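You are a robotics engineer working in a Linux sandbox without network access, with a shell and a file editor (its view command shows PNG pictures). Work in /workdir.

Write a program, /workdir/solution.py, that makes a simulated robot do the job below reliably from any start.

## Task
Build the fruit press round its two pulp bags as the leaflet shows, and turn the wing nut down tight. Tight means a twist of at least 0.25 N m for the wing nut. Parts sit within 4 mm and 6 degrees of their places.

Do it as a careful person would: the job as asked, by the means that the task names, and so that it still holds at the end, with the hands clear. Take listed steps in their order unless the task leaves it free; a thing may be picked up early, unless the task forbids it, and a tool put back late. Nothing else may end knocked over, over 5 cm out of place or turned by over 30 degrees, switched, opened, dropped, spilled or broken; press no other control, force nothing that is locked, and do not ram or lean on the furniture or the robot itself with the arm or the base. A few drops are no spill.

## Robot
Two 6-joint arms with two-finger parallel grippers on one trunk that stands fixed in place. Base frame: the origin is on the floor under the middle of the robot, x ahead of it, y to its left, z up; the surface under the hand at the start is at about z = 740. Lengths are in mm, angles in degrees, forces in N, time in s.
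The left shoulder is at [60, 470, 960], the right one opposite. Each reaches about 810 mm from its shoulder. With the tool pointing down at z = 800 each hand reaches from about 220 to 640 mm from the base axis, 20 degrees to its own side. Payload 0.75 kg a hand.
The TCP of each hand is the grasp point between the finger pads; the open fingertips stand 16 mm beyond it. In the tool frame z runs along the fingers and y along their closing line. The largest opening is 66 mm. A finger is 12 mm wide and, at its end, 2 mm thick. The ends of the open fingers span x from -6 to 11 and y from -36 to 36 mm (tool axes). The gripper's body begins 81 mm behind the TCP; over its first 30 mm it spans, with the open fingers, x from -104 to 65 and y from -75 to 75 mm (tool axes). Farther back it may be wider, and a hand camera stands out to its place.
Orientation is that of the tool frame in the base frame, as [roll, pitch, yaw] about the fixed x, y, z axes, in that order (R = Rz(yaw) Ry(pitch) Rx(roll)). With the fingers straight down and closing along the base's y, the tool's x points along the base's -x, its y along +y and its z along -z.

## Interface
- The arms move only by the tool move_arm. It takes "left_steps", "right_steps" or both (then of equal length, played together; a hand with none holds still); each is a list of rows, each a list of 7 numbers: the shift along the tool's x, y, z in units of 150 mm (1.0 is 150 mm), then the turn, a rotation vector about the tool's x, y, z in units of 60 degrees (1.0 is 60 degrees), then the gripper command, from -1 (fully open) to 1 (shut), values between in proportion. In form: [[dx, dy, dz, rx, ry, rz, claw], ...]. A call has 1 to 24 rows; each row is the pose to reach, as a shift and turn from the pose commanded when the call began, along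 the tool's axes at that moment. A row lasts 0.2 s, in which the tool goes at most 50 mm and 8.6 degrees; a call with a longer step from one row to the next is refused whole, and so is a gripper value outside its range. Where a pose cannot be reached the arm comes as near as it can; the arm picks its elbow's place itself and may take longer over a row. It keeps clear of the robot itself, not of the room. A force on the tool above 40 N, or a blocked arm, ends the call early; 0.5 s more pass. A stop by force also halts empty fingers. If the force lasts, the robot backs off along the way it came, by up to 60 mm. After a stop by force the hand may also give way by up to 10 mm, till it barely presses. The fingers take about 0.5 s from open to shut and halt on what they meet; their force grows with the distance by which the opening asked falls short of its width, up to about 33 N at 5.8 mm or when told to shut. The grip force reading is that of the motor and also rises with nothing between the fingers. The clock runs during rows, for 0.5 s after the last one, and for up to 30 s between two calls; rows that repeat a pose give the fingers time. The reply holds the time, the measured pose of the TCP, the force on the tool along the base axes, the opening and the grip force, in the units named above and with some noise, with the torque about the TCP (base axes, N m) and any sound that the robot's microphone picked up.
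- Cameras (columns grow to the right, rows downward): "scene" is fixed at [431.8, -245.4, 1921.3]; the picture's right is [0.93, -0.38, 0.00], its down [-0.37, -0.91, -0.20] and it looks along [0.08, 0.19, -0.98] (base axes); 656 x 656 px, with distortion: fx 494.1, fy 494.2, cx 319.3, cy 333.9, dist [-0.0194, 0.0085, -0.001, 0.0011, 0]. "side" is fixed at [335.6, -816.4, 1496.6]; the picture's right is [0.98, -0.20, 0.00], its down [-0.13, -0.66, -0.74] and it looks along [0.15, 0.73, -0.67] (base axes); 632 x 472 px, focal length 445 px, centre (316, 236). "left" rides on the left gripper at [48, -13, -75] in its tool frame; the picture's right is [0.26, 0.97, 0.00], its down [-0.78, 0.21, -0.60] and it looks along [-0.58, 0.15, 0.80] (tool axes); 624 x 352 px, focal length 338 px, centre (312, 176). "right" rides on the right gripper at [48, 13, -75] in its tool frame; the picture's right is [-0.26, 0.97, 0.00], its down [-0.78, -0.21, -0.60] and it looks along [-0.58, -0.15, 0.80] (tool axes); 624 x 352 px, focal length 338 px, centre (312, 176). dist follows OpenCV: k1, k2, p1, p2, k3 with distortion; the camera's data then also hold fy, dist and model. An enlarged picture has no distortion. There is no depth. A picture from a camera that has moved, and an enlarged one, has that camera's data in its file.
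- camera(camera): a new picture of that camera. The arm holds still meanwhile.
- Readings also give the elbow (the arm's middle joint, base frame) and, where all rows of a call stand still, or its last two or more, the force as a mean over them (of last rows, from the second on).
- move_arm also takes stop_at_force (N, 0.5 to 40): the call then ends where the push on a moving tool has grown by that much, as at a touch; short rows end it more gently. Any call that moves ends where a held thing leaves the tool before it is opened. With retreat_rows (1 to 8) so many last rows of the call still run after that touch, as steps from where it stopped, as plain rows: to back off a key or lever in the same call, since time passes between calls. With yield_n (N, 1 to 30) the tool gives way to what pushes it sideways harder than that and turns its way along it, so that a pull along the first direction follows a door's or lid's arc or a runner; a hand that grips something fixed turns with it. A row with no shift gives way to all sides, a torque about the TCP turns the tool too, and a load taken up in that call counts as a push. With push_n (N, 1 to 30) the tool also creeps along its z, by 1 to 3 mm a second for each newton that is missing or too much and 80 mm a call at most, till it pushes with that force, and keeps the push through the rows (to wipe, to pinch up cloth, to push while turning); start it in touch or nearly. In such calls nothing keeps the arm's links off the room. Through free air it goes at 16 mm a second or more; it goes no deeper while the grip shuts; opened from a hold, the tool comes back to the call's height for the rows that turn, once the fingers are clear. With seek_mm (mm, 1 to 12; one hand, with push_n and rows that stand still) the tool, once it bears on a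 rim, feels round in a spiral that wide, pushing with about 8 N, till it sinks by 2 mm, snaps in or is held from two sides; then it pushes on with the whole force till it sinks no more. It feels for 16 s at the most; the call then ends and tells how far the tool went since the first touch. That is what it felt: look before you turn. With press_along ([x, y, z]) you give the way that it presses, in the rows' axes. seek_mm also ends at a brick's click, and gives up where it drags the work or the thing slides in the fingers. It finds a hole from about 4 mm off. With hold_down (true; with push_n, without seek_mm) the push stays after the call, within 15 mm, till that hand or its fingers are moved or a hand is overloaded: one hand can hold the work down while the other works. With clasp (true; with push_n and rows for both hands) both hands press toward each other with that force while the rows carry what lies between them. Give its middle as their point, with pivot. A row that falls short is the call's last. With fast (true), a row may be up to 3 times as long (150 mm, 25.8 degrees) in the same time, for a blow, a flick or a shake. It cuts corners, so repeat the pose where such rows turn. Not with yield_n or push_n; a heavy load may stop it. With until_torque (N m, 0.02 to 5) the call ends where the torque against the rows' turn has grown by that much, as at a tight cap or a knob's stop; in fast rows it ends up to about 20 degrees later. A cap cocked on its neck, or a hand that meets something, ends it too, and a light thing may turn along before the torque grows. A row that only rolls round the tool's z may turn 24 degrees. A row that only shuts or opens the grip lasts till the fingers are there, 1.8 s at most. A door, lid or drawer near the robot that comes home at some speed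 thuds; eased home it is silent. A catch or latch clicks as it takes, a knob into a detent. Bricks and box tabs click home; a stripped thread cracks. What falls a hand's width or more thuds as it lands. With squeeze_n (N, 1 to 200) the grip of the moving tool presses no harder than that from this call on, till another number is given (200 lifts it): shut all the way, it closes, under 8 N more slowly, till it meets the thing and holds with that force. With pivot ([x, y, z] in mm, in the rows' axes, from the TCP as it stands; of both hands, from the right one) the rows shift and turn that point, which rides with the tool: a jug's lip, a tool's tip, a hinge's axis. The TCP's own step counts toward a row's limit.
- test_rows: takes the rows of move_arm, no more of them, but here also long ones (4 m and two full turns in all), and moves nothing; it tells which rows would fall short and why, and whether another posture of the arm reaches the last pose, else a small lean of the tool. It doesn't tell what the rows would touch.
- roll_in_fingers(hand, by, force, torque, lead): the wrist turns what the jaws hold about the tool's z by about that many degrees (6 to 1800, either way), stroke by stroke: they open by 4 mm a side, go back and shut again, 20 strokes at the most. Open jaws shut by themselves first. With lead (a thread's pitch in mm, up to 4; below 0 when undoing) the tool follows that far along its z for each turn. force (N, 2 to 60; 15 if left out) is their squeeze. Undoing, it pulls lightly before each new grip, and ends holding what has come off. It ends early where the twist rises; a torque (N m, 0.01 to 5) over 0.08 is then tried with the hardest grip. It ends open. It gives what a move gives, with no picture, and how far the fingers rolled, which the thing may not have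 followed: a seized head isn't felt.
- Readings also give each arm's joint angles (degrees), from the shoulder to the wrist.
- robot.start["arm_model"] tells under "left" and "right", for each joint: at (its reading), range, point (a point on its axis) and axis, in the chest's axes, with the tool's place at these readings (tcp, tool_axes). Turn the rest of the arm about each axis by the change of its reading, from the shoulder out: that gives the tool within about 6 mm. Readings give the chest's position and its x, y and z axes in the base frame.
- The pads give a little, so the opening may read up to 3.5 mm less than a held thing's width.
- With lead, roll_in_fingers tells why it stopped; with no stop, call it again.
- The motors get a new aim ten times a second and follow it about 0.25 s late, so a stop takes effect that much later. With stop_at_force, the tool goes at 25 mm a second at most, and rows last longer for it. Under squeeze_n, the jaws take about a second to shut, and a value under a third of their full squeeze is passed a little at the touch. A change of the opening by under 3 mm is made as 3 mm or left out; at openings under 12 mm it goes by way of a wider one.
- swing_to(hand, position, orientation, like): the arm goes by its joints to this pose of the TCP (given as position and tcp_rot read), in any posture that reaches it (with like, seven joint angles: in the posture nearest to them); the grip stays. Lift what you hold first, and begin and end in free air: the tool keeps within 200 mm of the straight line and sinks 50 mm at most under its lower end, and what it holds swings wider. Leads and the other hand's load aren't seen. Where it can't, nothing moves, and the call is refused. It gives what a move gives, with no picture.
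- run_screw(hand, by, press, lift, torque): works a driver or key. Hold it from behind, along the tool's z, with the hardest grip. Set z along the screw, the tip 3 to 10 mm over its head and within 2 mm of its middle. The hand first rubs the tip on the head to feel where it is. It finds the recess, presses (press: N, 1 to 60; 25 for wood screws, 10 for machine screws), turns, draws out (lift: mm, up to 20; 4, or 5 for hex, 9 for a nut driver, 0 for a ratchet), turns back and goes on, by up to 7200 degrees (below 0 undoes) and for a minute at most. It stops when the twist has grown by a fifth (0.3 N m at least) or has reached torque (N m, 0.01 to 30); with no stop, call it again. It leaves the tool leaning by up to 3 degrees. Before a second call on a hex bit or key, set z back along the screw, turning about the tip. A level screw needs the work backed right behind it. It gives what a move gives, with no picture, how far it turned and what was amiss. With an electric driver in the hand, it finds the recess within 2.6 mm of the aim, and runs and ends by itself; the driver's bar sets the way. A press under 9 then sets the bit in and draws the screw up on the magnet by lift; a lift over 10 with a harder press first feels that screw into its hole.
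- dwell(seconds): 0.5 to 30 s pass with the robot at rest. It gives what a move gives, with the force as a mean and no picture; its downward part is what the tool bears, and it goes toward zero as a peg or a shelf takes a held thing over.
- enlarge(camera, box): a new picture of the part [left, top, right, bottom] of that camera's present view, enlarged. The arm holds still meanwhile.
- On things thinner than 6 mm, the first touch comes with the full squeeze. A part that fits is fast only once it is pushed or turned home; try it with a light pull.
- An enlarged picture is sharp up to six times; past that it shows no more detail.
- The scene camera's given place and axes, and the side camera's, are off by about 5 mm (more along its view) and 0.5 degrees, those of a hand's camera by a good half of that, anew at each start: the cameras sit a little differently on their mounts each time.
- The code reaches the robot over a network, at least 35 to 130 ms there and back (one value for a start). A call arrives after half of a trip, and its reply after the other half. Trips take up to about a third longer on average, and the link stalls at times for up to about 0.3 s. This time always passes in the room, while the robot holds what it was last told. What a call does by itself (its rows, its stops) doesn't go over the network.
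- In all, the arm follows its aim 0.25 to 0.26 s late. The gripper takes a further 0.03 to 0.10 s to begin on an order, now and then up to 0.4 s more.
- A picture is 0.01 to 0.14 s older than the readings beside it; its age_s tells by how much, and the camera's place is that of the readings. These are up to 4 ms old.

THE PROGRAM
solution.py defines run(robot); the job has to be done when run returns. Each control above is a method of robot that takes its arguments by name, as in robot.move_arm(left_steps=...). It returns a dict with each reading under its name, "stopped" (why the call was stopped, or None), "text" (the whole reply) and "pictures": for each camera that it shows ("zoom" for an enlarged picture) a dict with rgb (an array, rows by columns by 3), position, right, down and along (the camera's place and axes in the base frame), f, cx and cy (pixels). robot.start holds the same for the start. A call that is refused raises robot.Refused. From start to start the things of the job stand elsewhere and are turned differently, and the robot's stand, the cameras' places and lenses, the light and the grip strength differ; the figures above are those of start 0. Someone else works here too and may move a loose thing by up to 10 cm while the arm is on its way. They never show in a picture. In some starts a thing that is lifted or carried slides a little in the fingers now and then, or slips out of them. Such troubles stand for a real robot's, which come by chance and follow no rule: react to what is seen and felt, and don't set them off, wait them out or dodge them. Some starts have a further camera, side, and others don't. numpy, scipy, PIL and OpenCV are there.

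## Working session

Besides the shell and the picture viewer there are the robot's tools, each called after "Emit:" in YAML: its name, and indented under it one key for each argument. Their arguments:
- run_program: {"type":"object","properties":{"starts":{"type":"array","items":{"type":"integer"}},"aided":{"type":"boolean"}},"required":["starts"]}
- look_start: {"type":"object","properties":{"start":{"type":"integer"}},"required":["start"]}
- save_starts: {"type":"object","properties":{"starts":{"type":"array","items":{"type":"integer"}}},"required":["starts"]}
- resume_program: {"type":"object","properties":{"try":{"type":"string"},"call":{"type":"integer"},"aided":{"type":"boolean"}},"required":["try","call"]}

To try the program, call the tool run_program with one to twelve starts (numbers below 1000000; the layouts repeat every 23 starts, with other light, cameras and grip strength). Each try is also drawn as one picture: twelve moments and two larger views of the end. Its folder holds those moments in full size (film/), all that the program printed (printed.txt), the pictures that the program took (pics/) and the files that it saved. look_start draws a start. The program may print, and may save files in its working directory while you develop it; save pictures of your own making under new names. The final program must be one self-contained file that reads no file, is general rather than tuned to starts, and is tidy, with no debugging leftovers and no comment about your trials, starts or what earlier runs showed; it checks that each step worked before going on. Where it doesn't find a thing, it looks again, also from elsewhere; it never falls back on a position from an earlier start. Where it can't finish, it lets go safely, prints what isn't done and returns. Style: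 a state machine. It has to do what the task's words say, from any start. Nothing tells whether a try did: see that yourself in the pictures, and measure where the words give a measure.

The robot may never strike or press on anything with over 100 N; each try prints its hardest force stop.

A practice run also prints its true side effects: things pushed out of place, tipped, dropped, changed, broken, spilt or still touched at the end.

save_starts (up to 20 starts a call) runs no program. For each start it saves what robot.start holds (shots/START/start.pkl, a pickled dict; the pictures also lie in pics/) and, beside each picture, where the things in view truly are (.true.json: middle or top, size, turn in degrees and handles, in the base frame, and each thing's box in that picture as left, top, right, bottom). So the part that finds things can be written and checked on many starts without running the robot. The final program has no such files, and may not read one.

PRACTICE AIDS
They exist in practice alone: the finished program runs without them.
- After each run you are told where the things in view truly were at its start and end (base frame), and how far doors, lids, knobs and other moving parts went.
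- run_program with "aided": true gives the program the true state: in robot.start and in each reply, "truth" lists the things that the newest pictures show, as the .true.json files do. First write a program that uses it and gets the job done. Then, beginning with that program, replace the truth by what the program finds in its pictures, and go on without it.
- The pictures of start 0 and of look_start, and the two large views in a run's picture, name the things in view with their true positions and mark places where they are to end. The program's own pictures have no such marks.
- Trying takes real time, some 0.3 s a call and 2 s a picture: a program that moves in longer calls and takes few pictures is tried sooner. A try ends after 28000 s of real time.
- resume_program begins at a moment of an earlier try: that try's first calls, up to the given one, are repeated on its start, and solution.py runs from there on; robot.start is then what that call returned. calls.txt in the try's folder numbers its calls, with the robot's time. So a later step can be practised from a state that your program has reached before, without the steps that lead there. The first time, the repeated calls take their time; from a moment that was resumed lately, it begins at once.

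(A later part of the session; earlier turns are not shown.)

```bash
cd /workdir; cat src/52_nudging.py src/60_cell.py
```

```text
# ---------------------------------------------------------------- planning to move a part with the fingertips

FINGERTIP, HOVER = np.array([5.5, 0, 16]), 7.0
# Parts under this weight may be dragged along the bench by their top, and passed to and fro.
LIGHT = 0.06
# Standing a bag up: how far the fingertips have drawn and sunk, and how hard they draw and press down.
TIPPING = np.array([(0, 2, 0, 8), (7, 2, 2, 8), (28, 2, 2, 8), (35, 2, 0, 8), (70, 2, 0, 8), (84, -8, 0, 0)])


class Nudge(Taking):
    """How the fingertips move a part without holding it. They come to it like in a Taking, go on by the
    shift touch, make a level stroke, and leave it at the pose outcome."""

    def __init__(self, arm, part, tool, opening, q, score, touch, stroke, outcome):
        super().__init__(arm, part, inv(part.pose) @ tool, None, opening, 0.0, q, score)
        self.touch, self.stroke, self.outcome = touch, stroke, outcome
        self.tips = outcome[2, :3] @ part.pose[2, :3] < 0.7


def flats(part):
    """Spots on a part, with their normals, that are wide enough for a fingertip."""
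    spots, normals = apply(part.pose, part.kind.points), part.kind.normals @ part.pose[:3, :3].T
    around = 7 * unit(np.cross(normals[:, None], np.vstack([np.eye(3), -np.eye(3)])))
    wide = part.solids.distance((spots - 3 * normals)[:, None] + around, 1).max(1) < 0
    return spots[wide], normals[wide]


def handholds(part, count=14):
    """Spots far apart, with their normals, to drag a part by its top or to push it by its side."""
    if fallen(part):
        flat, across, axis = -part.pose[:3, 0], part.pose[:3, 1], part.pose[:3, 2]
        tops = [19.5 * flat + aside * across for aside in (0, 19, -19)] if flat[2] > 0 else [19.5 * Z]
        return [*((part.middle + top, Z) for top in tops), (part.middle + 43 * axis, axis), (part.middle - 43 * axis, -axis)]
    spots, normals = flats(part)
    height = GROUND.distance(spots)
    good = (((normals[:, 2] > 0.65) & (part.kind.weight < LIGHT))
            | ((normals[:, 2] > -0.65) & (normals[:, 2] < 0.3) & (height > 11) & (height < 28)))
    spots, normals, chosen = spots[good], normals[good], [0][:good.sum()]
    while len(chosen) < min(count, len(spots)):
        chosen.append(np.linalg.norm(spots[:, None] - spots[chosen], axis=2).min(1).argmax())
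    return zip(spots[chosen], normals[chosen])


def slides(part, spot, strokes, swerving, steps=8):
    """A part's poses (stroke, step) while a fingertip that sticks to a spot on it makes straight strokes."""
    gyration = 0.72 * ((part.points - part.middle)[:, :2] ** 2).sum(1).max()
    poses = [part.pose + np.zeros((len(strokes), 1, 1))]
    for step in range(steps):
        contact = spot + strokes * step / steps
        lever = (contact - poses[-1][:, :3, 3]) * [1, 1, 0]
        spin = swerving * np.cross(lever, strokes / steps)[:, 2] / (gyration + (lever ** 2).sum(1))
        poses.append(shift(contact + strokes / steps) @ turn(Z, np.degrees(spin)) @ shift(-contact) @ poses[-1])
    return np.stack(poses[1:], 1)


def unhindered(part, poses, obstacles):
    """Whether a part can go through the poses (last stack axis) without running into the obstacles."""
    sunk = np.minimum(obstacles.distance(apply(part.pose, part.kind.dots), 0), 0)
    return (obstacles.distance(apply(poses, part.kind.dots), 0) - sunk).min((-1, -2)) > -1.5


def stroking(arm, part, spot, normal, strokes, outcomes, obstacles):
    """For each stroke the best Nudge, if any, by which the fingers make it from a spot on a part.
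    They are shut, or else spread across a fallen bag, which would roll or swerve under one fingertip."""
    if fallen(part):
        opening, rolls = 36.0, np.array([0, 180])
        azimuths = azimuth(part.pose[:, 2]) + np.add.outer((0, 180), (0, 18, -18, 36, -36) if normal[2] > 0.5 else [0]).ravel()
    else:
        opening, rolls = 0.0, np.array([0, 180, 90, -90])
        azimuths = azimuth(part.middle - arm.shoulder) + np.arange(-100, 101, 20)
    aims = (turn(Z, azimuths)[:, None, None] @ turn(Y, np.arange(120, 181, 12))[:, None] @ turn(Z, rolls)).reshape(-1, 4, 4)
    touch = -(HOVER + opening / 3) * normal
    tools = shift(spot - touch) @ aims @ shift(-FINGERTIP)
    scores = appraise(arm, tools[:, None], opening, obstacles + part.solids)[0]
    tools = tools[ranked(scores + np.abs(aims[:, 2, 0]) - 2 * aims[:, :3, 2] @ normal, 24)[::1 if opening else 2]]
    for stroke, outcome in zip(strokes, outcomes):
        scores, q = appraise(arm, shift(touch + np.outer((0, 0.3, 0.65, 1), stroke)) @ tools[:, None], opening, obstacles)
        for i in ranked(scores - 0.1 * np.arange(len(tools)), 1):
            yield Nudge(arm, part, tools[i], opening, q[i], scores[i] - np.linalg.norm(stroke) / 40, touch, stroke, outcome)


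def slidings(arm, part, obstacles):
    """The Nudges by which an arm can slide a part along the bench, and not off it.
    A bag on its round side would roll unless it is dragged by the side that trails."""
    for spot, normal in handholds(part):
        on_top = normal[2] > 0.5
        ways = AROUND if on_top else heading(azimuth(-normal) + np.array([0, 18, -18, 33, -33][:5 - 2 * fallen(part)]))
        if on_top and fallen(part) and part.pose[2, 0] < 0:
            ways = ways[np.abs((spot - part.middle + 23 * ways) @ part.pose[:3, 1]) < 11]
        strokes = np.vstack([length * ways for length in (13, 30, 55, 85, 120)[int(part.kind.weight > LIGHT):]])
        poses = slides(part, spot, strokes, not on_top and not fallen(part))
        x, y = poses[:, -1, :2, 3].T
        free = unhindered(part, poses, obstacles + GROUND) & (x > np.clip(part.middle[0] - 14, -244, -200)) & (np.abs(y) < 540)
        yield from stroking(arm, part, spot, normal, strokes[free], poses[free, -1], obstacles)


def tippings(arm, part, obstacles):
    """The Nudges that stand a fallen bag on an end: the fingertips press on it near that end and draw it over.
    It has to come to stand clear of the mat's edge."""
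    askew, pitches, rolls = np.array(list(itertools.product((0, 18, -18, 36, -36), (58, 51, 44), (0, 180, 90, -90)))).T
    for way in np.outer((1, -1), part.pose[:3, 2])[:2 * fallen(part)]:
        ahead, up, touch = unit(way * [1, 1, 0]), unit(Z - way[2] * way), -11 * Z
        hinge, spot = part.middle + 40 * way - 19.5 * up, part.middle + 22 * way + 19.5 * up
        poses = shift(hinge) @ turn(np.cross(Z, ahead), np.linspace(0, angle_between(way, -Z), 7)) @ shift(-hinge) @ part.pose
        outside = MAT_COLUMN.distance(apply(poses[-1], part.kind.corners))
        clear = max(outside.min(), -outside.max())
        if clear > 2 and unhindered(part, shift(4 * Z) @ poses[1:], obstacles.grown(3)):
            tools = shift(spot - touch) @ pointing(azimuth(ahead) + askew, pitches, rolls) @ shift(-FINGERTIP)
            scores, q = appraise(arm, shift(touch + TIPPING[[0, 4, 5], :2] @ [ahead, -Z]) @ tools[:, None], 0.0, obstacles)
            scores = scores - np.abs(pitches - 57) / 10 - np.abs(askew) / 12 - (rolls % 180 == 0) + min(clear - 25, 0) / 4
            for i in ranked(scores, 6)[::2]:
                yield Nudge(arm, part, tools[i], 0.0, q[i], scores[i], touch, TIPPING[-1, 0] * ahead, poses[-1])


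def prospect(nudge, obstacles):
    """How handily a part will lie after a Nudge. A fallen bag should be easy to stand up even if it goes astray."""
    arm, moved = nudge.arm, Part(nudge.part.kind, nudge.outcome)
    if fallen(moved):
        level = shift(moved.middle) @ turn(Z, azimuth(moved.pose[:, 2])) @ turn(Y, 90)
        return np.mean([max((tip.score for tip in tippings(arm, Part(BAG, shift(astray) @ level), obstacles)), default=-15)
                        for astray in (0 * Z, *(12 * heading(np.arange(0, 360, 90))))]) - 15
    ease = np.sort(pick_options(arm, moved, obstacles, *SQUARE[0])[0] + Grasps.of(moved.kind).merits)[-40:].clip(-12).mean()
    return (ease + obstacles.distance(moved.points, 40).mean() / 4 - 10 * pinned(moved, obstacles)
            - max(np.linalg.norm(moved.middle - arm.shoulder) - 600, 0) / 8)


def plan_nudging(arms, parts, job, values, surroundings, failures):
    """The Nudge after which one of the parts is best to be taken, or else lies most handily; None if there is none."""
    nudges = [nudge for part in parts for arm in arms if np.linalg.norm(part.middle - arm.shoulder) < 830
              for sort in (tippings, slidings) for nudge in sort(arm, part, surroundings(part))]
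    distinct = {}
    for nudge in nudges:
        nudge.score -= 7 * likeness(nudge.tool, failures)
    for nudge in sorted(nudges, key=lambda nudge: nudge.score):
        distinct[tuple((twist(nudge.outcome @ inv(nudge.part.pose) @ shift(nudge.part.middle)) / 14).round())] = nudge
    ranking = sorted(distinct.values(), key=lambda nudge: -nudge.score - prospect(nudge, surroundings(nudge.part)) - 50 * nudge.tips)
    possible = [nudge for nudge in ranking[:25] if nudge.find_way(surroundings(nudge.part))]

    def taking_after(nudge, styles):
        return plan_picking(arms, [Part(job.kind, nudge.outcome)], job, values, lambda _: surroundings(nudge.part), [], styles)

    return (next((nudge for nudge in possible[:10] if fallen(nudge.part) or taking_after(nudge, SQUARE)), None)
            or max(possible[:16], key=lambda nudge: getattr(taking_after(nudge, ASKEW), "score", -np.inf), default=None))


def plan_adjusting(arms, part, goal, obstacles):
    """The best Nudge that drags a part in the press by its top to a goal close by; None if there is none.
    From its trailing end, a tall part is least likely to tip."""
    spots, normals = flats(part)
    nudges, way = [], unit((goal[:3, 3] - part.middle) * [1, 1, 0])
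    for spot in spots[normals[:, 2] > 0.9]:
        stroke = (apply(goal @ inv(part.pose), spot[None]) - spot) * [1, 1, 0]
        outcomes = shift(stroke) @ part.pose
        left = np.linalg.norm(apply(outcomes[0] - goal, part.kind.corners)[:, :2], axis=1).max()
        for nudge in (nudge for arm in arms for nudge in stroking(arm, part, spot, Z, stroke, outcomes, obstacles)):
            nudge.score -= 2 * left + (spot - part.middle) @ way / 8
            nudges.append(nudge)
    return next((nudge for nudge in sorted(nudges, key=lambda nudge: -nudge.score)[:10] if nudge.find_way(obstacles)), None)


# ---------------------------------------------------------------- the bench as the robot knows it

# Where the left camera looks at the bench from, and at what (base frame); the right one mirrors it.
LOOKOUTS = np.array([
    [(400, 170, 1090), (540, 20, 800)], [(500, 270, 1050), (540, 50, 790)], [(300, 120, 1030), (470, 40, 780)],
    [(400, 290, 1050), (370, 100, 755)], [(330, 260, 1050), (400, 420, 755)], [(470, 330, 1050), (610, 450, 755)],
    [(540, 400, 1030), (630, 220, 755)]], float)
UNKNOWN = Solids.box((-300, 400), (-620, 620), (TABLE, 890))
CLEAR_FIT = 0.5


class Cell:
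    """The two arms, the scene camera, and the parts that lie loose or are built in, the base first."""

    def __init__(self, robot):
        self.robot, self.arms = robot, [Arm(robot, hand) for hand in HANDS]
        self.loose, self.built, self.stands = [], [Part(BASE, np.eye(4))], RACK_SOLID
        self.scene = self.close_up = None

    @property
    def press(self):
        return self.built[0].pose

    @property
    def cover(self):
        return RACK_SOLID + bodies(self.built)

    def other(self, arm):
        return self.arms[arm is self.arms[0]]

    def obstacles(self, but=None):
        return self.stands + bodies(part for part in self.loose + self.built if part is not but)

    # Moving

    def go(self, arm, q, extra=Solids()):
        """Swings an arm to the readings q, clear of everything; tells whether there was a way."""
        other = self.other(arm)
        extra = extra + other.solids() + (other.held.solids if other.load else Solids())
        stops = route(arm, q, self.obstacles() + GROUND + extra)
        if stops:
            arm.swing(*stops)
        return stops is not None

    def park(self, arm, extra=Solids()):
        if not arm.parked and not self.go(arm, PARKED, extra):
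            raise Trouble(f"the {arm.hand} arm has no way back")

    def travel(self, arm, q, later=(), extra=Solids()):
        """Swings an arm to the readings q; parks the other if it is in the way of this or of later postures."""
        other = self.other(arm)
        if arm.room(np.array([q, *later]), other.solids()).min() < 25 or not self.go(arm, q, extra):
            self.park(other, extra)
            if not self.go(arm, q, extra):
                raise Trouble(f"the {arm.hand} arm finds no way to its work")

    # Looking

    def zoom(self, point, half, cover=Solids()):
        """An enlarged view from the scene camera that reaches half mm to each side of a point."""
        whole = self.robot.start["pictures"]["scene"]
        local = apply(inv(self.scene), point[None])[0] / [1, 1, whole["f"]]
        half, size = half / local[2], np.array(whole["rgb"].shape[1::-1])
        middle = np.clip(local[:2] / local[2] + (whole["cx"], whole["cy"]), half, size - half)
        picture = self.robot.enlarge(camera="scene", box=[*map(float, middle - half), *map(float, middle + half)])
        view = View.of(picture["pictures"]["zoom"], self.scene, cover)
        view.doubt = spread([0.6, 0.6, 1.5, 0.03, 0.03, 0.1])
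        return view

    def find_press(self):
        """Clears the view and sets up the world frame."""
        for arm in self.arms:
            arm.swing(PARKED)
        height, width = self.robot.start["pictures"]["scene"]["rgb"].shape[:2]
        picture = self.robot.enlarge(camera="scene", box=[0, 0, width, height])["pictures"]["zoom"]
        base = find_kit(picture)
        self.scene, self.stands = base @ camera_pose(picture), RACK_SOLID + FURNITURE + TRUNK.at(base)
        for arm in self.arms:
            arm.calibration.base = base

    def overhead(self):
        tiles = [self.zoom(np.array([x, y, MAT]), 205) for y in (-420, -140, 140, 420) for x in (-130, 120)]
        top = View.overhead(tiles, (-300, 290), (-640, 640))
        before, top.doubt = top.T, spread([12, 12, 8, 0.5, 0.5, 0.6])
        if not locate_camera(top, self.built):
            raise Trouble("the scene camera does not show the press clearly")
        self.scene = top.T @ inv(before) @ self.scene
        return top

    def press_zoom(self, cover):
        """An enlarged view of the press. The first places that view for good; later ones follow the press
        if it has been pushed."""
        view = self.zoom(890 * Z, 140, cover)
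        if not self.close_up:
            locate_camera(view, self.built)
            self.close_up = view.T, view.doubt
        view.T, view.doubt = self.close_up[0], np.zeros((6, 6))
        for sigma, coarse in ((1.5, (3, 2)), (18, (16, 10, 6, 3, 2))):
            fit = Fit(BASE.edges, self.press, [view], self.press, spread([sigma, sigma, 0.01, 0.01, 0.01, sigma / 2]),
                      bodies(self.built[1:]), BASE.core).solve(coarse, count=240, keep=2)
            if fit.count < 40 or fit.quality > 0.7:
                break
        if fit.count >= 40 and fit.quality > 0.7 and np.linalg.norm(fit.d) > 0.7:
            push = fit.pose @ inv(self.press)
            for part in self.built:
                part.pose = push @ part.pose
        view.doubt = self.close_up[1]
        return view

    def look_round(self, arm, lookouts):
        """Views of the bench from near some lookouts; each calibrates the arm further."""
        views, missed = [], []
        near = np.array(list(itertools.product((0, -35, -70), (0, 35, -35), (0, -30))), float)
        for eye, target in lookouts:
            q = viewpoint(arm, eye + near, target, lambda place: -np.linalg.norm(place - eye) / 25, self.obstacles() + UNKNOWN)
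            if q is not None and self.go(arm, q, UNKNOWN):
                arm.glide(arm.calibration.tool(q) @ shift(4 * Z))
                views.append(arm.picture())
                missed += [views[-1]] * (not arm.calibrate(views[-1], self.built))
        self.park(arm, UNKNOWN)
        for view in missed:
            arm.calibrate(view, self.built)
        if len(arm.calibration.sightings) < 3:
            raise Trouble(f"the {arm.hand} camera does not show the press clearly")
        return views

    def survey(self, offset, spot=None):
        """Finds the loose parts anew, all over the bench or round a spot; offset shifts the lookouts."""
        for arm in self.arms:
            self.park(arm)
            arm.aim_afresh(PARKED)
        if self.close_up:
            self.press_zoom(Solids())
        top = self.overhead()
        if not self.close_up:
            self.press_zoom(Solids())
        lookouts = np.array([apply(arm.calibration.base, (LOOKOUTS + [offset, 0 * offset]) * [1, SIDE[arm.hand], 1])
                             for arm in self.arms])
        wanted = np.ones(lookouts.shape[:2], bool)
        if spot is not None:
            eyes, targets = lookouts[:, :, 0], lookouts[:, :, 1]
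            cost = angle_between(targets - eyes, spot - eyes) + np.linalg.norm(spot - eyes, axis=2) / 10
            wanted = cost <= np.sort(cost, None)[3]
            targets += (spot - targets) * 0.6
        views = [view for arm, some, chosen in zip(self.arms, lookouts, wanted) for view in self.look_round(arm, some[chosen])]
        self.loose = Finder(top, views, self.built).find(self.loose)

    def watch(self, arm, points, cover, keep_off, extra=Solids()):
        """Brings an arm's camera to where it sees most of some points, well clear of keep_off."""
        target, elevations = points.mean(0), np.radians([25, 40, 55, 70])
        ways = (AROUND[:, None] * np.cos(elevations)[:, None] + np.outer(np.sin(elevations), Z)).reshape(-1, 3)

        def worth(eye):
            return (12 * (1 - cover.hide(points, eye).mean()) - np.linalg.norm(eye - target) / 40
                    - 4 * abs(unit(eye - target)[2] - 0.7))

        q = viewpoint(arm, target + np.vstack([200 * ways, 260 * ways, 330 * ways]), target, worth,
                      self.obstacles() + keep_off + extra, 1.5)
        if q is not None:
            arm.set_jaws(FULL_OPENING)
            if self.go(arm, q, extra):
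                arm.glide(arm.calibration.tool(q) @ shift(3 * Z))

    def press_views(self, load=Solids()):
        """Views of the press from all cameras that face it, placed by the fixed things in them."""
        views = [self.press_zoom(Solids.union(arm.solids() for arm in self.arms).grown(2) + load)]
        views[0].cover = Solids.union(arm.solids() for arm in self.arms).grown(2)
        for arm in self.arms:
            camera = arm.tool @ arm.calibration.mount
            if angle_between(camera[:3, 2], 900 * Z - camera[:3, 3]) < 75 and not arm.parked:
                views.append(arm.picture(self.other(arm).solids()))
                arm.calibrate(views[-1], self.built, load)
        return views

    def measure(self, part, views, frame, sigmas, wide, cover, others=()):
        """The part as the views show it. Beforehand it is known to within sigmas along a frame's axes;
        if it does not show there, it is sought at some other poses and within wide."""
        def fit(start, scatter, coarse, count):
            fit = Fit(part.kind.edges, start, views, frame, spread(scatter), cover, part.kind.core).solve(coarse, count=count)
            return Part(part.kind, fit.pose, fit.quality / part.kind.contrast)

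        best = fit(part.pose, sigmas, (4, 3, 2), 240)
        for search in [*((T, sigmas, (4, 3, 2), 240) for T in others), (part.pose, wide, (10, 6, 4, 3, 2), 960)]:
            if best.quality < 0.68:
                seen = fit(*search)
                best = seen if seen.quality > best.quality + (0.09 if best.quality > CLEAR_FIT else 0.03) else best
        return best
```

```bash
cd /workdir; cat src/70_skills.py
```

```text
# ---------------------------------------------------------------- handling parts

# How far off a part may be at first and at worst: on the bench, in the other hand, in the jaws, in the press.
ON_BENCH = (2.5, 2.5, 2, 2.5, 2.5, 3), (10, 10, 4, 6, 6, 12)
OFFERED = (2, 2, 2, 2.5, 2.5, 2.5), (6, 6, 6, 10, 10, 10)
IN_JAWS = (2.5, 1.5, 2.5, 3, 4, 3), (7, 3, 7, 9, 18, 9)
JUST_SEEN = (1.5, 1.5, 1.5, 1.5, 2, 1.5), (5, 3, 5, 5, 15, 5)
IN_PLACE = (2, 2, 2, 2, 2, 3), (7, 7, 14, 10, 10, 10)
# A bag shows only its top in the press, but stands upright there.
UPRIGHT = (3, 3, 2, 0.3, 0.3, 4), IN_PLACE[1]
# How far off a part may be that has slipped in the jaws, and a stave in its slot.
ASTRAY, LEANING = (8, 2, 8, 5, 7, 5), (1.5, 1.5, 0.5, 1.5, 1.5, 2)
# How far a bag drifts away from the hand as it drops into the press.
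DRIFT = 1.2
# The parts that can be shifted once they lie in the press, and the misfit up to which a part sits well.
SHIFTABLE, WELL = (BAG, BOARD, BLOCK), 0.7


def in_place(part):
    return UPRIGHT if part.kind is BAG else IN_PLACE


def check_hold(arm):
    """Makes sure that the load is still between the jaws."""
    if arm.opening < 4:
        kind = arm.load.kind
        arm.hold(None)
        raise Trouble(f"the {kind.name} has left the {arm.hand} hand")


def close_in(cell, taking, sigmas, cover):
    """From the outer end of its way in, an arm comes up to the part, measuring it as it goes.
    The farther the part seems to be from where it was, the more clearly it has to show."""
    arm, part, views = taking.arm, taking.part, []
    guess, obstacles = Part(part.kind, part.pose), cell.obstacles(part)
    for offset in taking.way.shifts[::-1]:
        arm.glide(shift(offset) @ taking.tool)
        views.append(arm.picture(cover))
        views[-1].doubt = Calibration.SCATTER
        seen = cell.measure(guess, views, shift(guess.middle), *sigmas, obstacles)
        found = seen.quality > CLEAR_FIT + np.interp(np.linalg.norm(seen.middle - guess.middle), (10, 20), (0, 0.2))
        if found:
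            part.pose = seen.pose
    if not found:
        raise Trouble(f"the {part.kind.name} is not where it was")
    if (obstacles + cover).gap(hand_points(taking.tool, taking.opening), HAND_BALLS[:, 3], 0).min() < -4:
        raise Trouble(f"the {part.kind.name} lies otherwise than it seemed")
    arm.settle(shift(taking.way.shifts[0]) @ taking.tool, PAD, 3.0, 3, 1.0)
    arm.glide(taking.tool, pace=10)


def take(cell, taking, sigmas, cover):
    """An arm closes in on the part and grips it."""
    arm, part = taking.arm, taking.part
    close_in(cell, taking, sigmas, cover)
    arm.settle(taking.tool, PAD, 1.5, 2)
    if np.linalg.norm(arm.miss(taking.tool, PAD)) > 7:
        raise Trouble(f"the {arm.hand} hand meets something on its way to the {part.kind.name}")
    grasp = inv(part.pose) @ arm.tool
    arm.set_jaws(0)
    arm.width = taking.width
    if not -8 < arm.opening - arm.width < 9:
        raise Trouble(f"the {arm.hand} hand did not get hold of the {part.kind.name}")
    arm.hold(Part(part.kind, inv(grasp)))


def load_views(cell, arm):
    """Views of the load from the hand's own camera and from the scene camera."""
    check_hold(arm)
    other = cell.other(arm).solids()
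    views = [arm.picture(other), cell.zoom(arm.held.middle, 120, (arm.solids() + other).grown(3))]
    views[0].doubt, views[1].doubt = np.zeros((6, 6)), 4 * views[1].doubt
    return views


def seat(arm, T):
    """Notes that the load is at the world pose T."""
    arm.load.pose, arm.width = inv(arm.tool) @ T, max(arm.width, arm.opening + 1)
    # A block's two sides differ by less than a picture shows; the opening tells which one the jaws hold.
    if arm.load.kind is BLOCK and (arm.opening > 22.1) != (abs(arm.load.pose[1, 2]) > 0.7):
        arm.load.pose = arm.load.pose @ turn(Y, 90)


def look_in_hand(cell, arm, grasp=None):
    """Finds how the load sits in the jaws, which may have squared it to a grasp.
    Tells whether it shows clearly, and much as it was when they shut."""
    views, before = load_views(cell, arm), arm.load.pose
    expected = Part(arm.load.kind, arm.tool @ (before if grasp is None else inv(grasp)))
    seen = cell.measure(expected, views, arm.tool @ shift(PAD), *IN_JAWS, Solids())
    seat(arm, seen.pose if seen.quality > CLEAR_FIT else expected.pose)
    return seen.quality > CLEAR_FIT and gone(arm.tool @ before, seen.pose) < 12


def examine(cell, arm):
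    """Holds the load out in two postures, and finds it however it has swivelled or slid in the jaws."""
    cell.park(cell.other(arm))
    tools, q = plan_showing(arm, cell.obstacles())
    cell.travel(arm, q)
    views = []
    for tool in tools:
        before = arm.tool
        arm.glide(tool, spin=7)
        for view in views:
            view.move(arm.tool @ inv(before))
        views += load_views(cell, arm)
    kind, pad = arm.load.kind, arm.tool @ shift(PAD)
    fits = {angle: Fit(kind.edges, pad @ turn(Y, angle) @ inv(pad) @ arm.held.pose, views, pad, spread(ASTRAY),
                       body=kind.core).solve((6, 4, 3, 2), count=480, keep=2) for angle in range(-180, 180, 15)}
    worth = {fit: fit.merit - 0.2 * fit.count - abs(angle) / 25 for angle, fit in fits.items()
             if HAND_SOLID.distance(apply(inv(arm.tool) @ fit.pose, kind.dots), 0).min() > -3}
    best = max(worth, key=worth.get, default=None)
    if not best or best.quality < CLEAR_FIT * kind.contrast:
        raise Trouble(f"the {kind.name} does not show clearly in the hand")
    seat(arm, best.pose)


def back_off(cell, arm, liked, extra=Solids()):
    """Moves an arm, with its load, out of a tight spot."""
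    way = way_out(arm, arm.tool, arm.q, arm.opening, cell.obstacles() + extra, liked, arm.load)
    try:
        arm.glide(*(way.outward(arm.tool) if way else [shift(50 * unit(liked[0])) @ arm.tool]))
    except OutOfReach:
        arm.swing(arm.q + 7 * LIFT)


def pick(cell, taking):
    """Picks a part up; tells whether it sits in the jaws as planned."""
    arm = taking.arm
    arm.set_jaws(taking.opening)
    cell.travel(arm, taking.way.q[-1], taking.way.q)
    take(cell, taking, ON_BENCH, cell.other(arm).solids())
    cell.loose.remove(taking.part)
    back_off(cell, arm, [Z])
    return look_in_hand(cell, arm, taking.grasp)


def hover(cell, nudge, sigmas):
    """Brings the fingertips to just off the part."""
    arm = nudge.arm
    arm.set_jaws(nudge.opening)
    cell.travel(arm, nudge.way.q[-1], nudge.way.q)
    close_in(cell, nudge, sigmas, cell.other(arm).solids())
    arm.settle(nudge.tool, FINGERTIP, 1.5, 2)


def drag(nudge, stroke, tolerance):
    """Touches the part and makes a stroke, aiming farther and farther till the fingertips have got there."""
    arm, force = nudge.arm, -5 * Z * (unit(nudge.touch)[2] < -0.5)
    arm.glide(shift(nudge.touch) @ nudge.tool, pace=6, forces=force)
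    aim = there = shift(stroke) @ arm.tool
    for _ in range(10):
        arm.glide(aim, pace=6 if aim is there else 50, forces=force)
        miss = arm.miss(there, FINGERTIP) * [1, 1, 0]
        if np.linalg.norm(miss) < tolerance:
            break
        aim = shift(-miss.clip(-10, 10)) @ aim
    arm.glide(arm.tool, forces=force)
    arm.glide(arm.tool, shift(-nudge.touch) @ arm.tool, forces=0 * Z)


def nudge_part(cell, nudge):
    """Slides a part along the bench, or stands it up."""
    arm, part = nudge.arm, nudge.part
    change, axes = nudge.outcome @ inv(part.pose), [unit(nudge.stroke), -Z]
    hover(cell, nudge, ON_BENCH)
    if nudge.tips:
        arm.glide(*shift(nudge.touch + TIPPING[:, :2] @ axes) @ nudge.tool, pace=7.5, forces=TIPPING[:, 2:] @ axes)
    else:
        drag(nudge, nudge.stroke, min(np.linalg.norm(nudge.stroke) / 5, 6))
    part.pose, part.quality = change @ part.pose, 0.0
    back_off(cell, arm, backward(arm.tool))


def adjust(cell, nudge, goal):
    """Drags a part in the press to its goal."""
    hover(cell, nudge, in_place(nudge.part))
    tip = apply(nudge.tool, FINGERTIP[None])
    drag(nudge, (apply(goal @ inv(nudge.part.pose), tip) - tip)[0] * [1, 1, 0], 0.8)
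    back_off(cell, nudge.arm, backward(nudge.arm.tool))


def hand_over(cell, giver, q, taking):
    """The giver holds its load out at the readings q, and the other arm takes it; tells whether it sits as planned."""
    taker = taking.arm
    if giver.room(q, taker.solids()) < 25:
        cell.park(taker)
    cell.travel(giver, q)
    giver.glide(giver.calibration.tool(q))
    if not look_in_hand(cell, giver):
        raise Trouble(f"the {giver.load.kind.name} has moved in the hand")
    taking.part.pose = giver.held.pose
    taker.set_jaws(taking.opening)
    if not cell.go(taker, taking.way.q[-1]):
        raise Trouble(f"the {taker.hand} arm finds no way to the other hand")
    try:
        take(cell, taking, OFFERED, giver.solids())
    finally:
        giver.load.pose = inv(giver.tool) @ taking.part.pose
    giver.hold(None)
    giver.set_jaws(giver.width + 2 * STAND_OFF)
    back_off(cell, giver, backward(giver.tool)[1:], taker.solids() + taker.held.solids)
    taker.glide(taker.tool)
    return look_in_hand(cell, taker, taking.grasp)


def measure_load(cell, arm, sigmas):
    """Finds the load next to the press, so that the arm's readings tell where it is; gives the views."""
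    check_hold(arm)
    views = cell.press_views(arm.held.solids)
    seen = cell.measure(arm.held, views, arm.tool @ shift(PAD), *sigmas, cell.cover)
    if seen.quality < CLEAR_FIT:
        raise Trouble(f"the {seen.kind.name} does not show clearly in the hand")
    arm.load.pose = inv(arm.tool) @ seen.pose
    return views


def standing_out(cell, views, cover):
    """The directions from the spindle to the staves, first to the one whose top stands out farthest."""
    def reach(stave):
        others = cover + bodies(part for part in cell.built if part is not stave)
        fit = Fit(STAVE.edges, stave.pose, views, shift(stave.middle), spread(LEANING), others, STAVE.core)
        corners = apply(inv(cell.press) @ fit.solve((4, 3, 2), count=240).pose, STAVE.corners)
        return np.hypot(*corners[corners[:, 2] > stave.middle[2], :2].T).max()

    staves = sorted((part for part in cell.built if part.kind is STAVE), key=reach, reverse=True)
    return [unit((stave.middle - cell.press[:3, 3]) * [1, 1, 0]) for stave in staves]


def gathering(arm, tool, way, beyond):
    """Tool poses that bring the hoop down tilted, outside of the stave in the direction way, draw that stave inward,
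    and level the hoop over the others; None if they are out of reach. With the tool at tool, the hoop is in its place."""
    middle = (tool @ arm.load.pose)[:3, 3]
    for tilt in (6, 4.5, 3):
        tilts, offsets, heights = np.array([(tilt, 4.5, 26), (tilt, 4.5, 14 + tilt / 3), (tilt, -beyond, 14 + tilt / 3), (0, -beyond, 10)]).T
        tools = shift(middle + np.outer(offsets, way) + np.outer(heights, Z)) @ turn(np.cross(Z, way), tilts) @ shift(-middle) @ tool
        if np.isfinite(postures(arm, tools[None])[1][0, int(arm.q[4] < 0)]):
            return tools
    return None


def gather_staves(arm, tools):
    for tool in tools[:-1]:
        arm.glide(tool, pace=5, spin=2)
        arm.settle(tool, arm.load.middle, 1.3, 2, 0.6)
    arm.glide(tools[-1], pace=5, spin=2, free=False)


def let_go(arm, putting):
    arm.hold(None)
    arm.set_jaws(arm.width + 2 * LET_GO)
    arm.glide(*putting.way_back.outward(arm.tool))


def put(cell, arm, job, putting, placed):
    """From the outer end of its way in, an arm sets the load into its place, trying again where it catches,
    and lets it go; placed is the part there."""
    kind, other, place = job.kind, cell.other(arm), inv(cell.press) @ putting.goal
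    foot = -np.ptp(apply(place, kind.corners)[:, 2]) / 2 * place[2, :3]

    def tool_at(height, offset=0.0):
        return shift(height * Z + offset) @ cell.press @ place @ inv(arm.load.pose)

    def load_point(point):
        return apply(arm.load.pose, point[None])[0]

    sweep, poised = putting.sweep, Part(kind, shift(job.poised * Z) @ putting.goal)
    edges = poised.edges.points
    cell.watch(other, edges[np.argsort(edges[:, 2])[:2 * len(edges) // 3]][::2],
               cell.cover + arm.solids(arm.joints(tool_at(job.poised), sweep[0])),
               Solids.union(arm.solids(q) for q in sweep) + poised.solids + arm.held.solids)
    arm.glide(tool_at(job.poised + 4, putting.way_in.shifts[1]))
    planned = arm.load.pose
    measure_load(cell, arm, IN_JAWS)
    if gone(planned, arm.load.pose) > 10:
        raise Trouble(f"the {kind.name} has moved in the hand")
    arm.glide(tool_at(job.poised + 4, putting.way_in.shifts[0]), tool_at(job.poised + 4))
    first = max(job.entry - 12, putting.drop)
    for attempt in range(6):
        views, dither = measure_load(cell, arm, JUST_SEEN), 0.4 * attempt * heading(137 * attempt)
        tilted = None
        if kind is HOOP and attempt != 2:
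            tilted = gathering(arm, tool_at(0), standing_out(cell, views, arm.held.solids)[attempt // 4], 0.5 * attempt)
        if tilted is not None:
            gather_staves(arm, tilted)
        else:
            arm.glide(tool_at(job.poised, dither))
            arm.settle(tool_at(job.poised, dither), load_point(foot), job.play)
        heights = np.linspace(first, putting.drop, 1 + int(np.ceil((first - putting.drop) / 45)))
        if all(arm.lower(tool_at(height, dither), load_point(foot)) for height in heights):
            measure_load(cell, arm, JUST_SEEN)
            miss = arm.miss(tool_at(putting.drop), load_point(foot))
            if miss[2] < 4 and np.hypot(*miss[:2]) < 4:
                if kind is BAG:
                    arm.settle(tool_at(putting.drop, -DRIFT * unit(arm.tool[:3, 2] * [1, 1, 0])), load_point(foot), 1.0, 2)
                placed.pose = cell.press @ place
                return let_go(arm, putting)
        arm.glide(tool_at(job.poised + 4), free=False)
    raise Trouble(f"the {kind.name} does not go into its place")


def lay_down(cell, arm):
    """Sets the load on a free spot of the mat: handily if it can, else as it hangs under the hand."""
    kind = arm.load.kind
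    hanging = kind.resting(-arm.load.pose[2, :3])
    for rest in (kind.rests[0], hanging, *kind.rests[1:3], shift(15 * Z) @ hanging):
        job = laying(arm, kind, rest, cell.obstacles())
        putting = plan_putting(arm, arm.load, arm.width, job, cell.obstacles())
        if putting:
            break
    else:
        raise Trouble(f"the {kind.name} cannot be laid down as it is held")
    tool = putting.goal @ inv(arm.load.pose)
    cell.travel(arm, putting.way_in.q[-1], putting.way_in.q)
    poised = shift(job.poised * Z) @ tool
    arm.glide(*putting.way_in.outward(poised)[::-1], poised)
    arm.glide(shift(putting.drop * Z) @ tool, pace=7, free=False)
    laid = Part(kind, shift(putting.goal[2, 3] * Z - arm.held.middle[2] * Z) @ arm.held.pose)
    cell.loose.append(laid)
    let_go(arm, putting)
    return laid


def misfit(seen, goal):
    """How far a part is off its goal, in units of what is allowed: along the level, and out of it.
    Heights show least well, and a ring may have any turn."""
    x, y, z, roll, pitch, yaw = twist(shift(-goal[:3, 3]) @ seen.pose @ pose(goal[:3, :3].T))
    yaw = 0 if seen.kind in (SLEEVE, HOOP, NUT) else abs(yaw)
    return max(np.hypot(x, y) / 4, yaw / 6), max((abs(z) - 0.7) / 4, np.hypot(roll, pitch) / 6)


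def inspect(cell, part):
    """The part as it sits at or near its place in the press. While it does not seem to sit well,
    each arm in turn takes a closer look."""
    place = inv(cell.press) @ part.pose
    others = turn(Z, np.array([30, 60, 90, 120, 150])) if part.kind is NUT else np.zeros((0, 4, 4))
    for arm in (None, *sorted(cell.arms, key=lambda arm: -arm.tool[0, 3])):
        if arm:
            cell.park(cell.other(arm), part.solids)
            cell.watch(arm, part.edges.points[::2], cell.cover, Solids(), part.solids)
        views = cell.press_views(part.solids)
        part.pose = cell.press @ place
        seen = cell.measure(part, views, shift(part.middle), *in_place(part), cell.cover, part.pose @ others)
        if seen.quality > CLEAR_FIT and max(misfit(seen, part.pose)) < (1 if arm else WELL):
            break
    return seen
```

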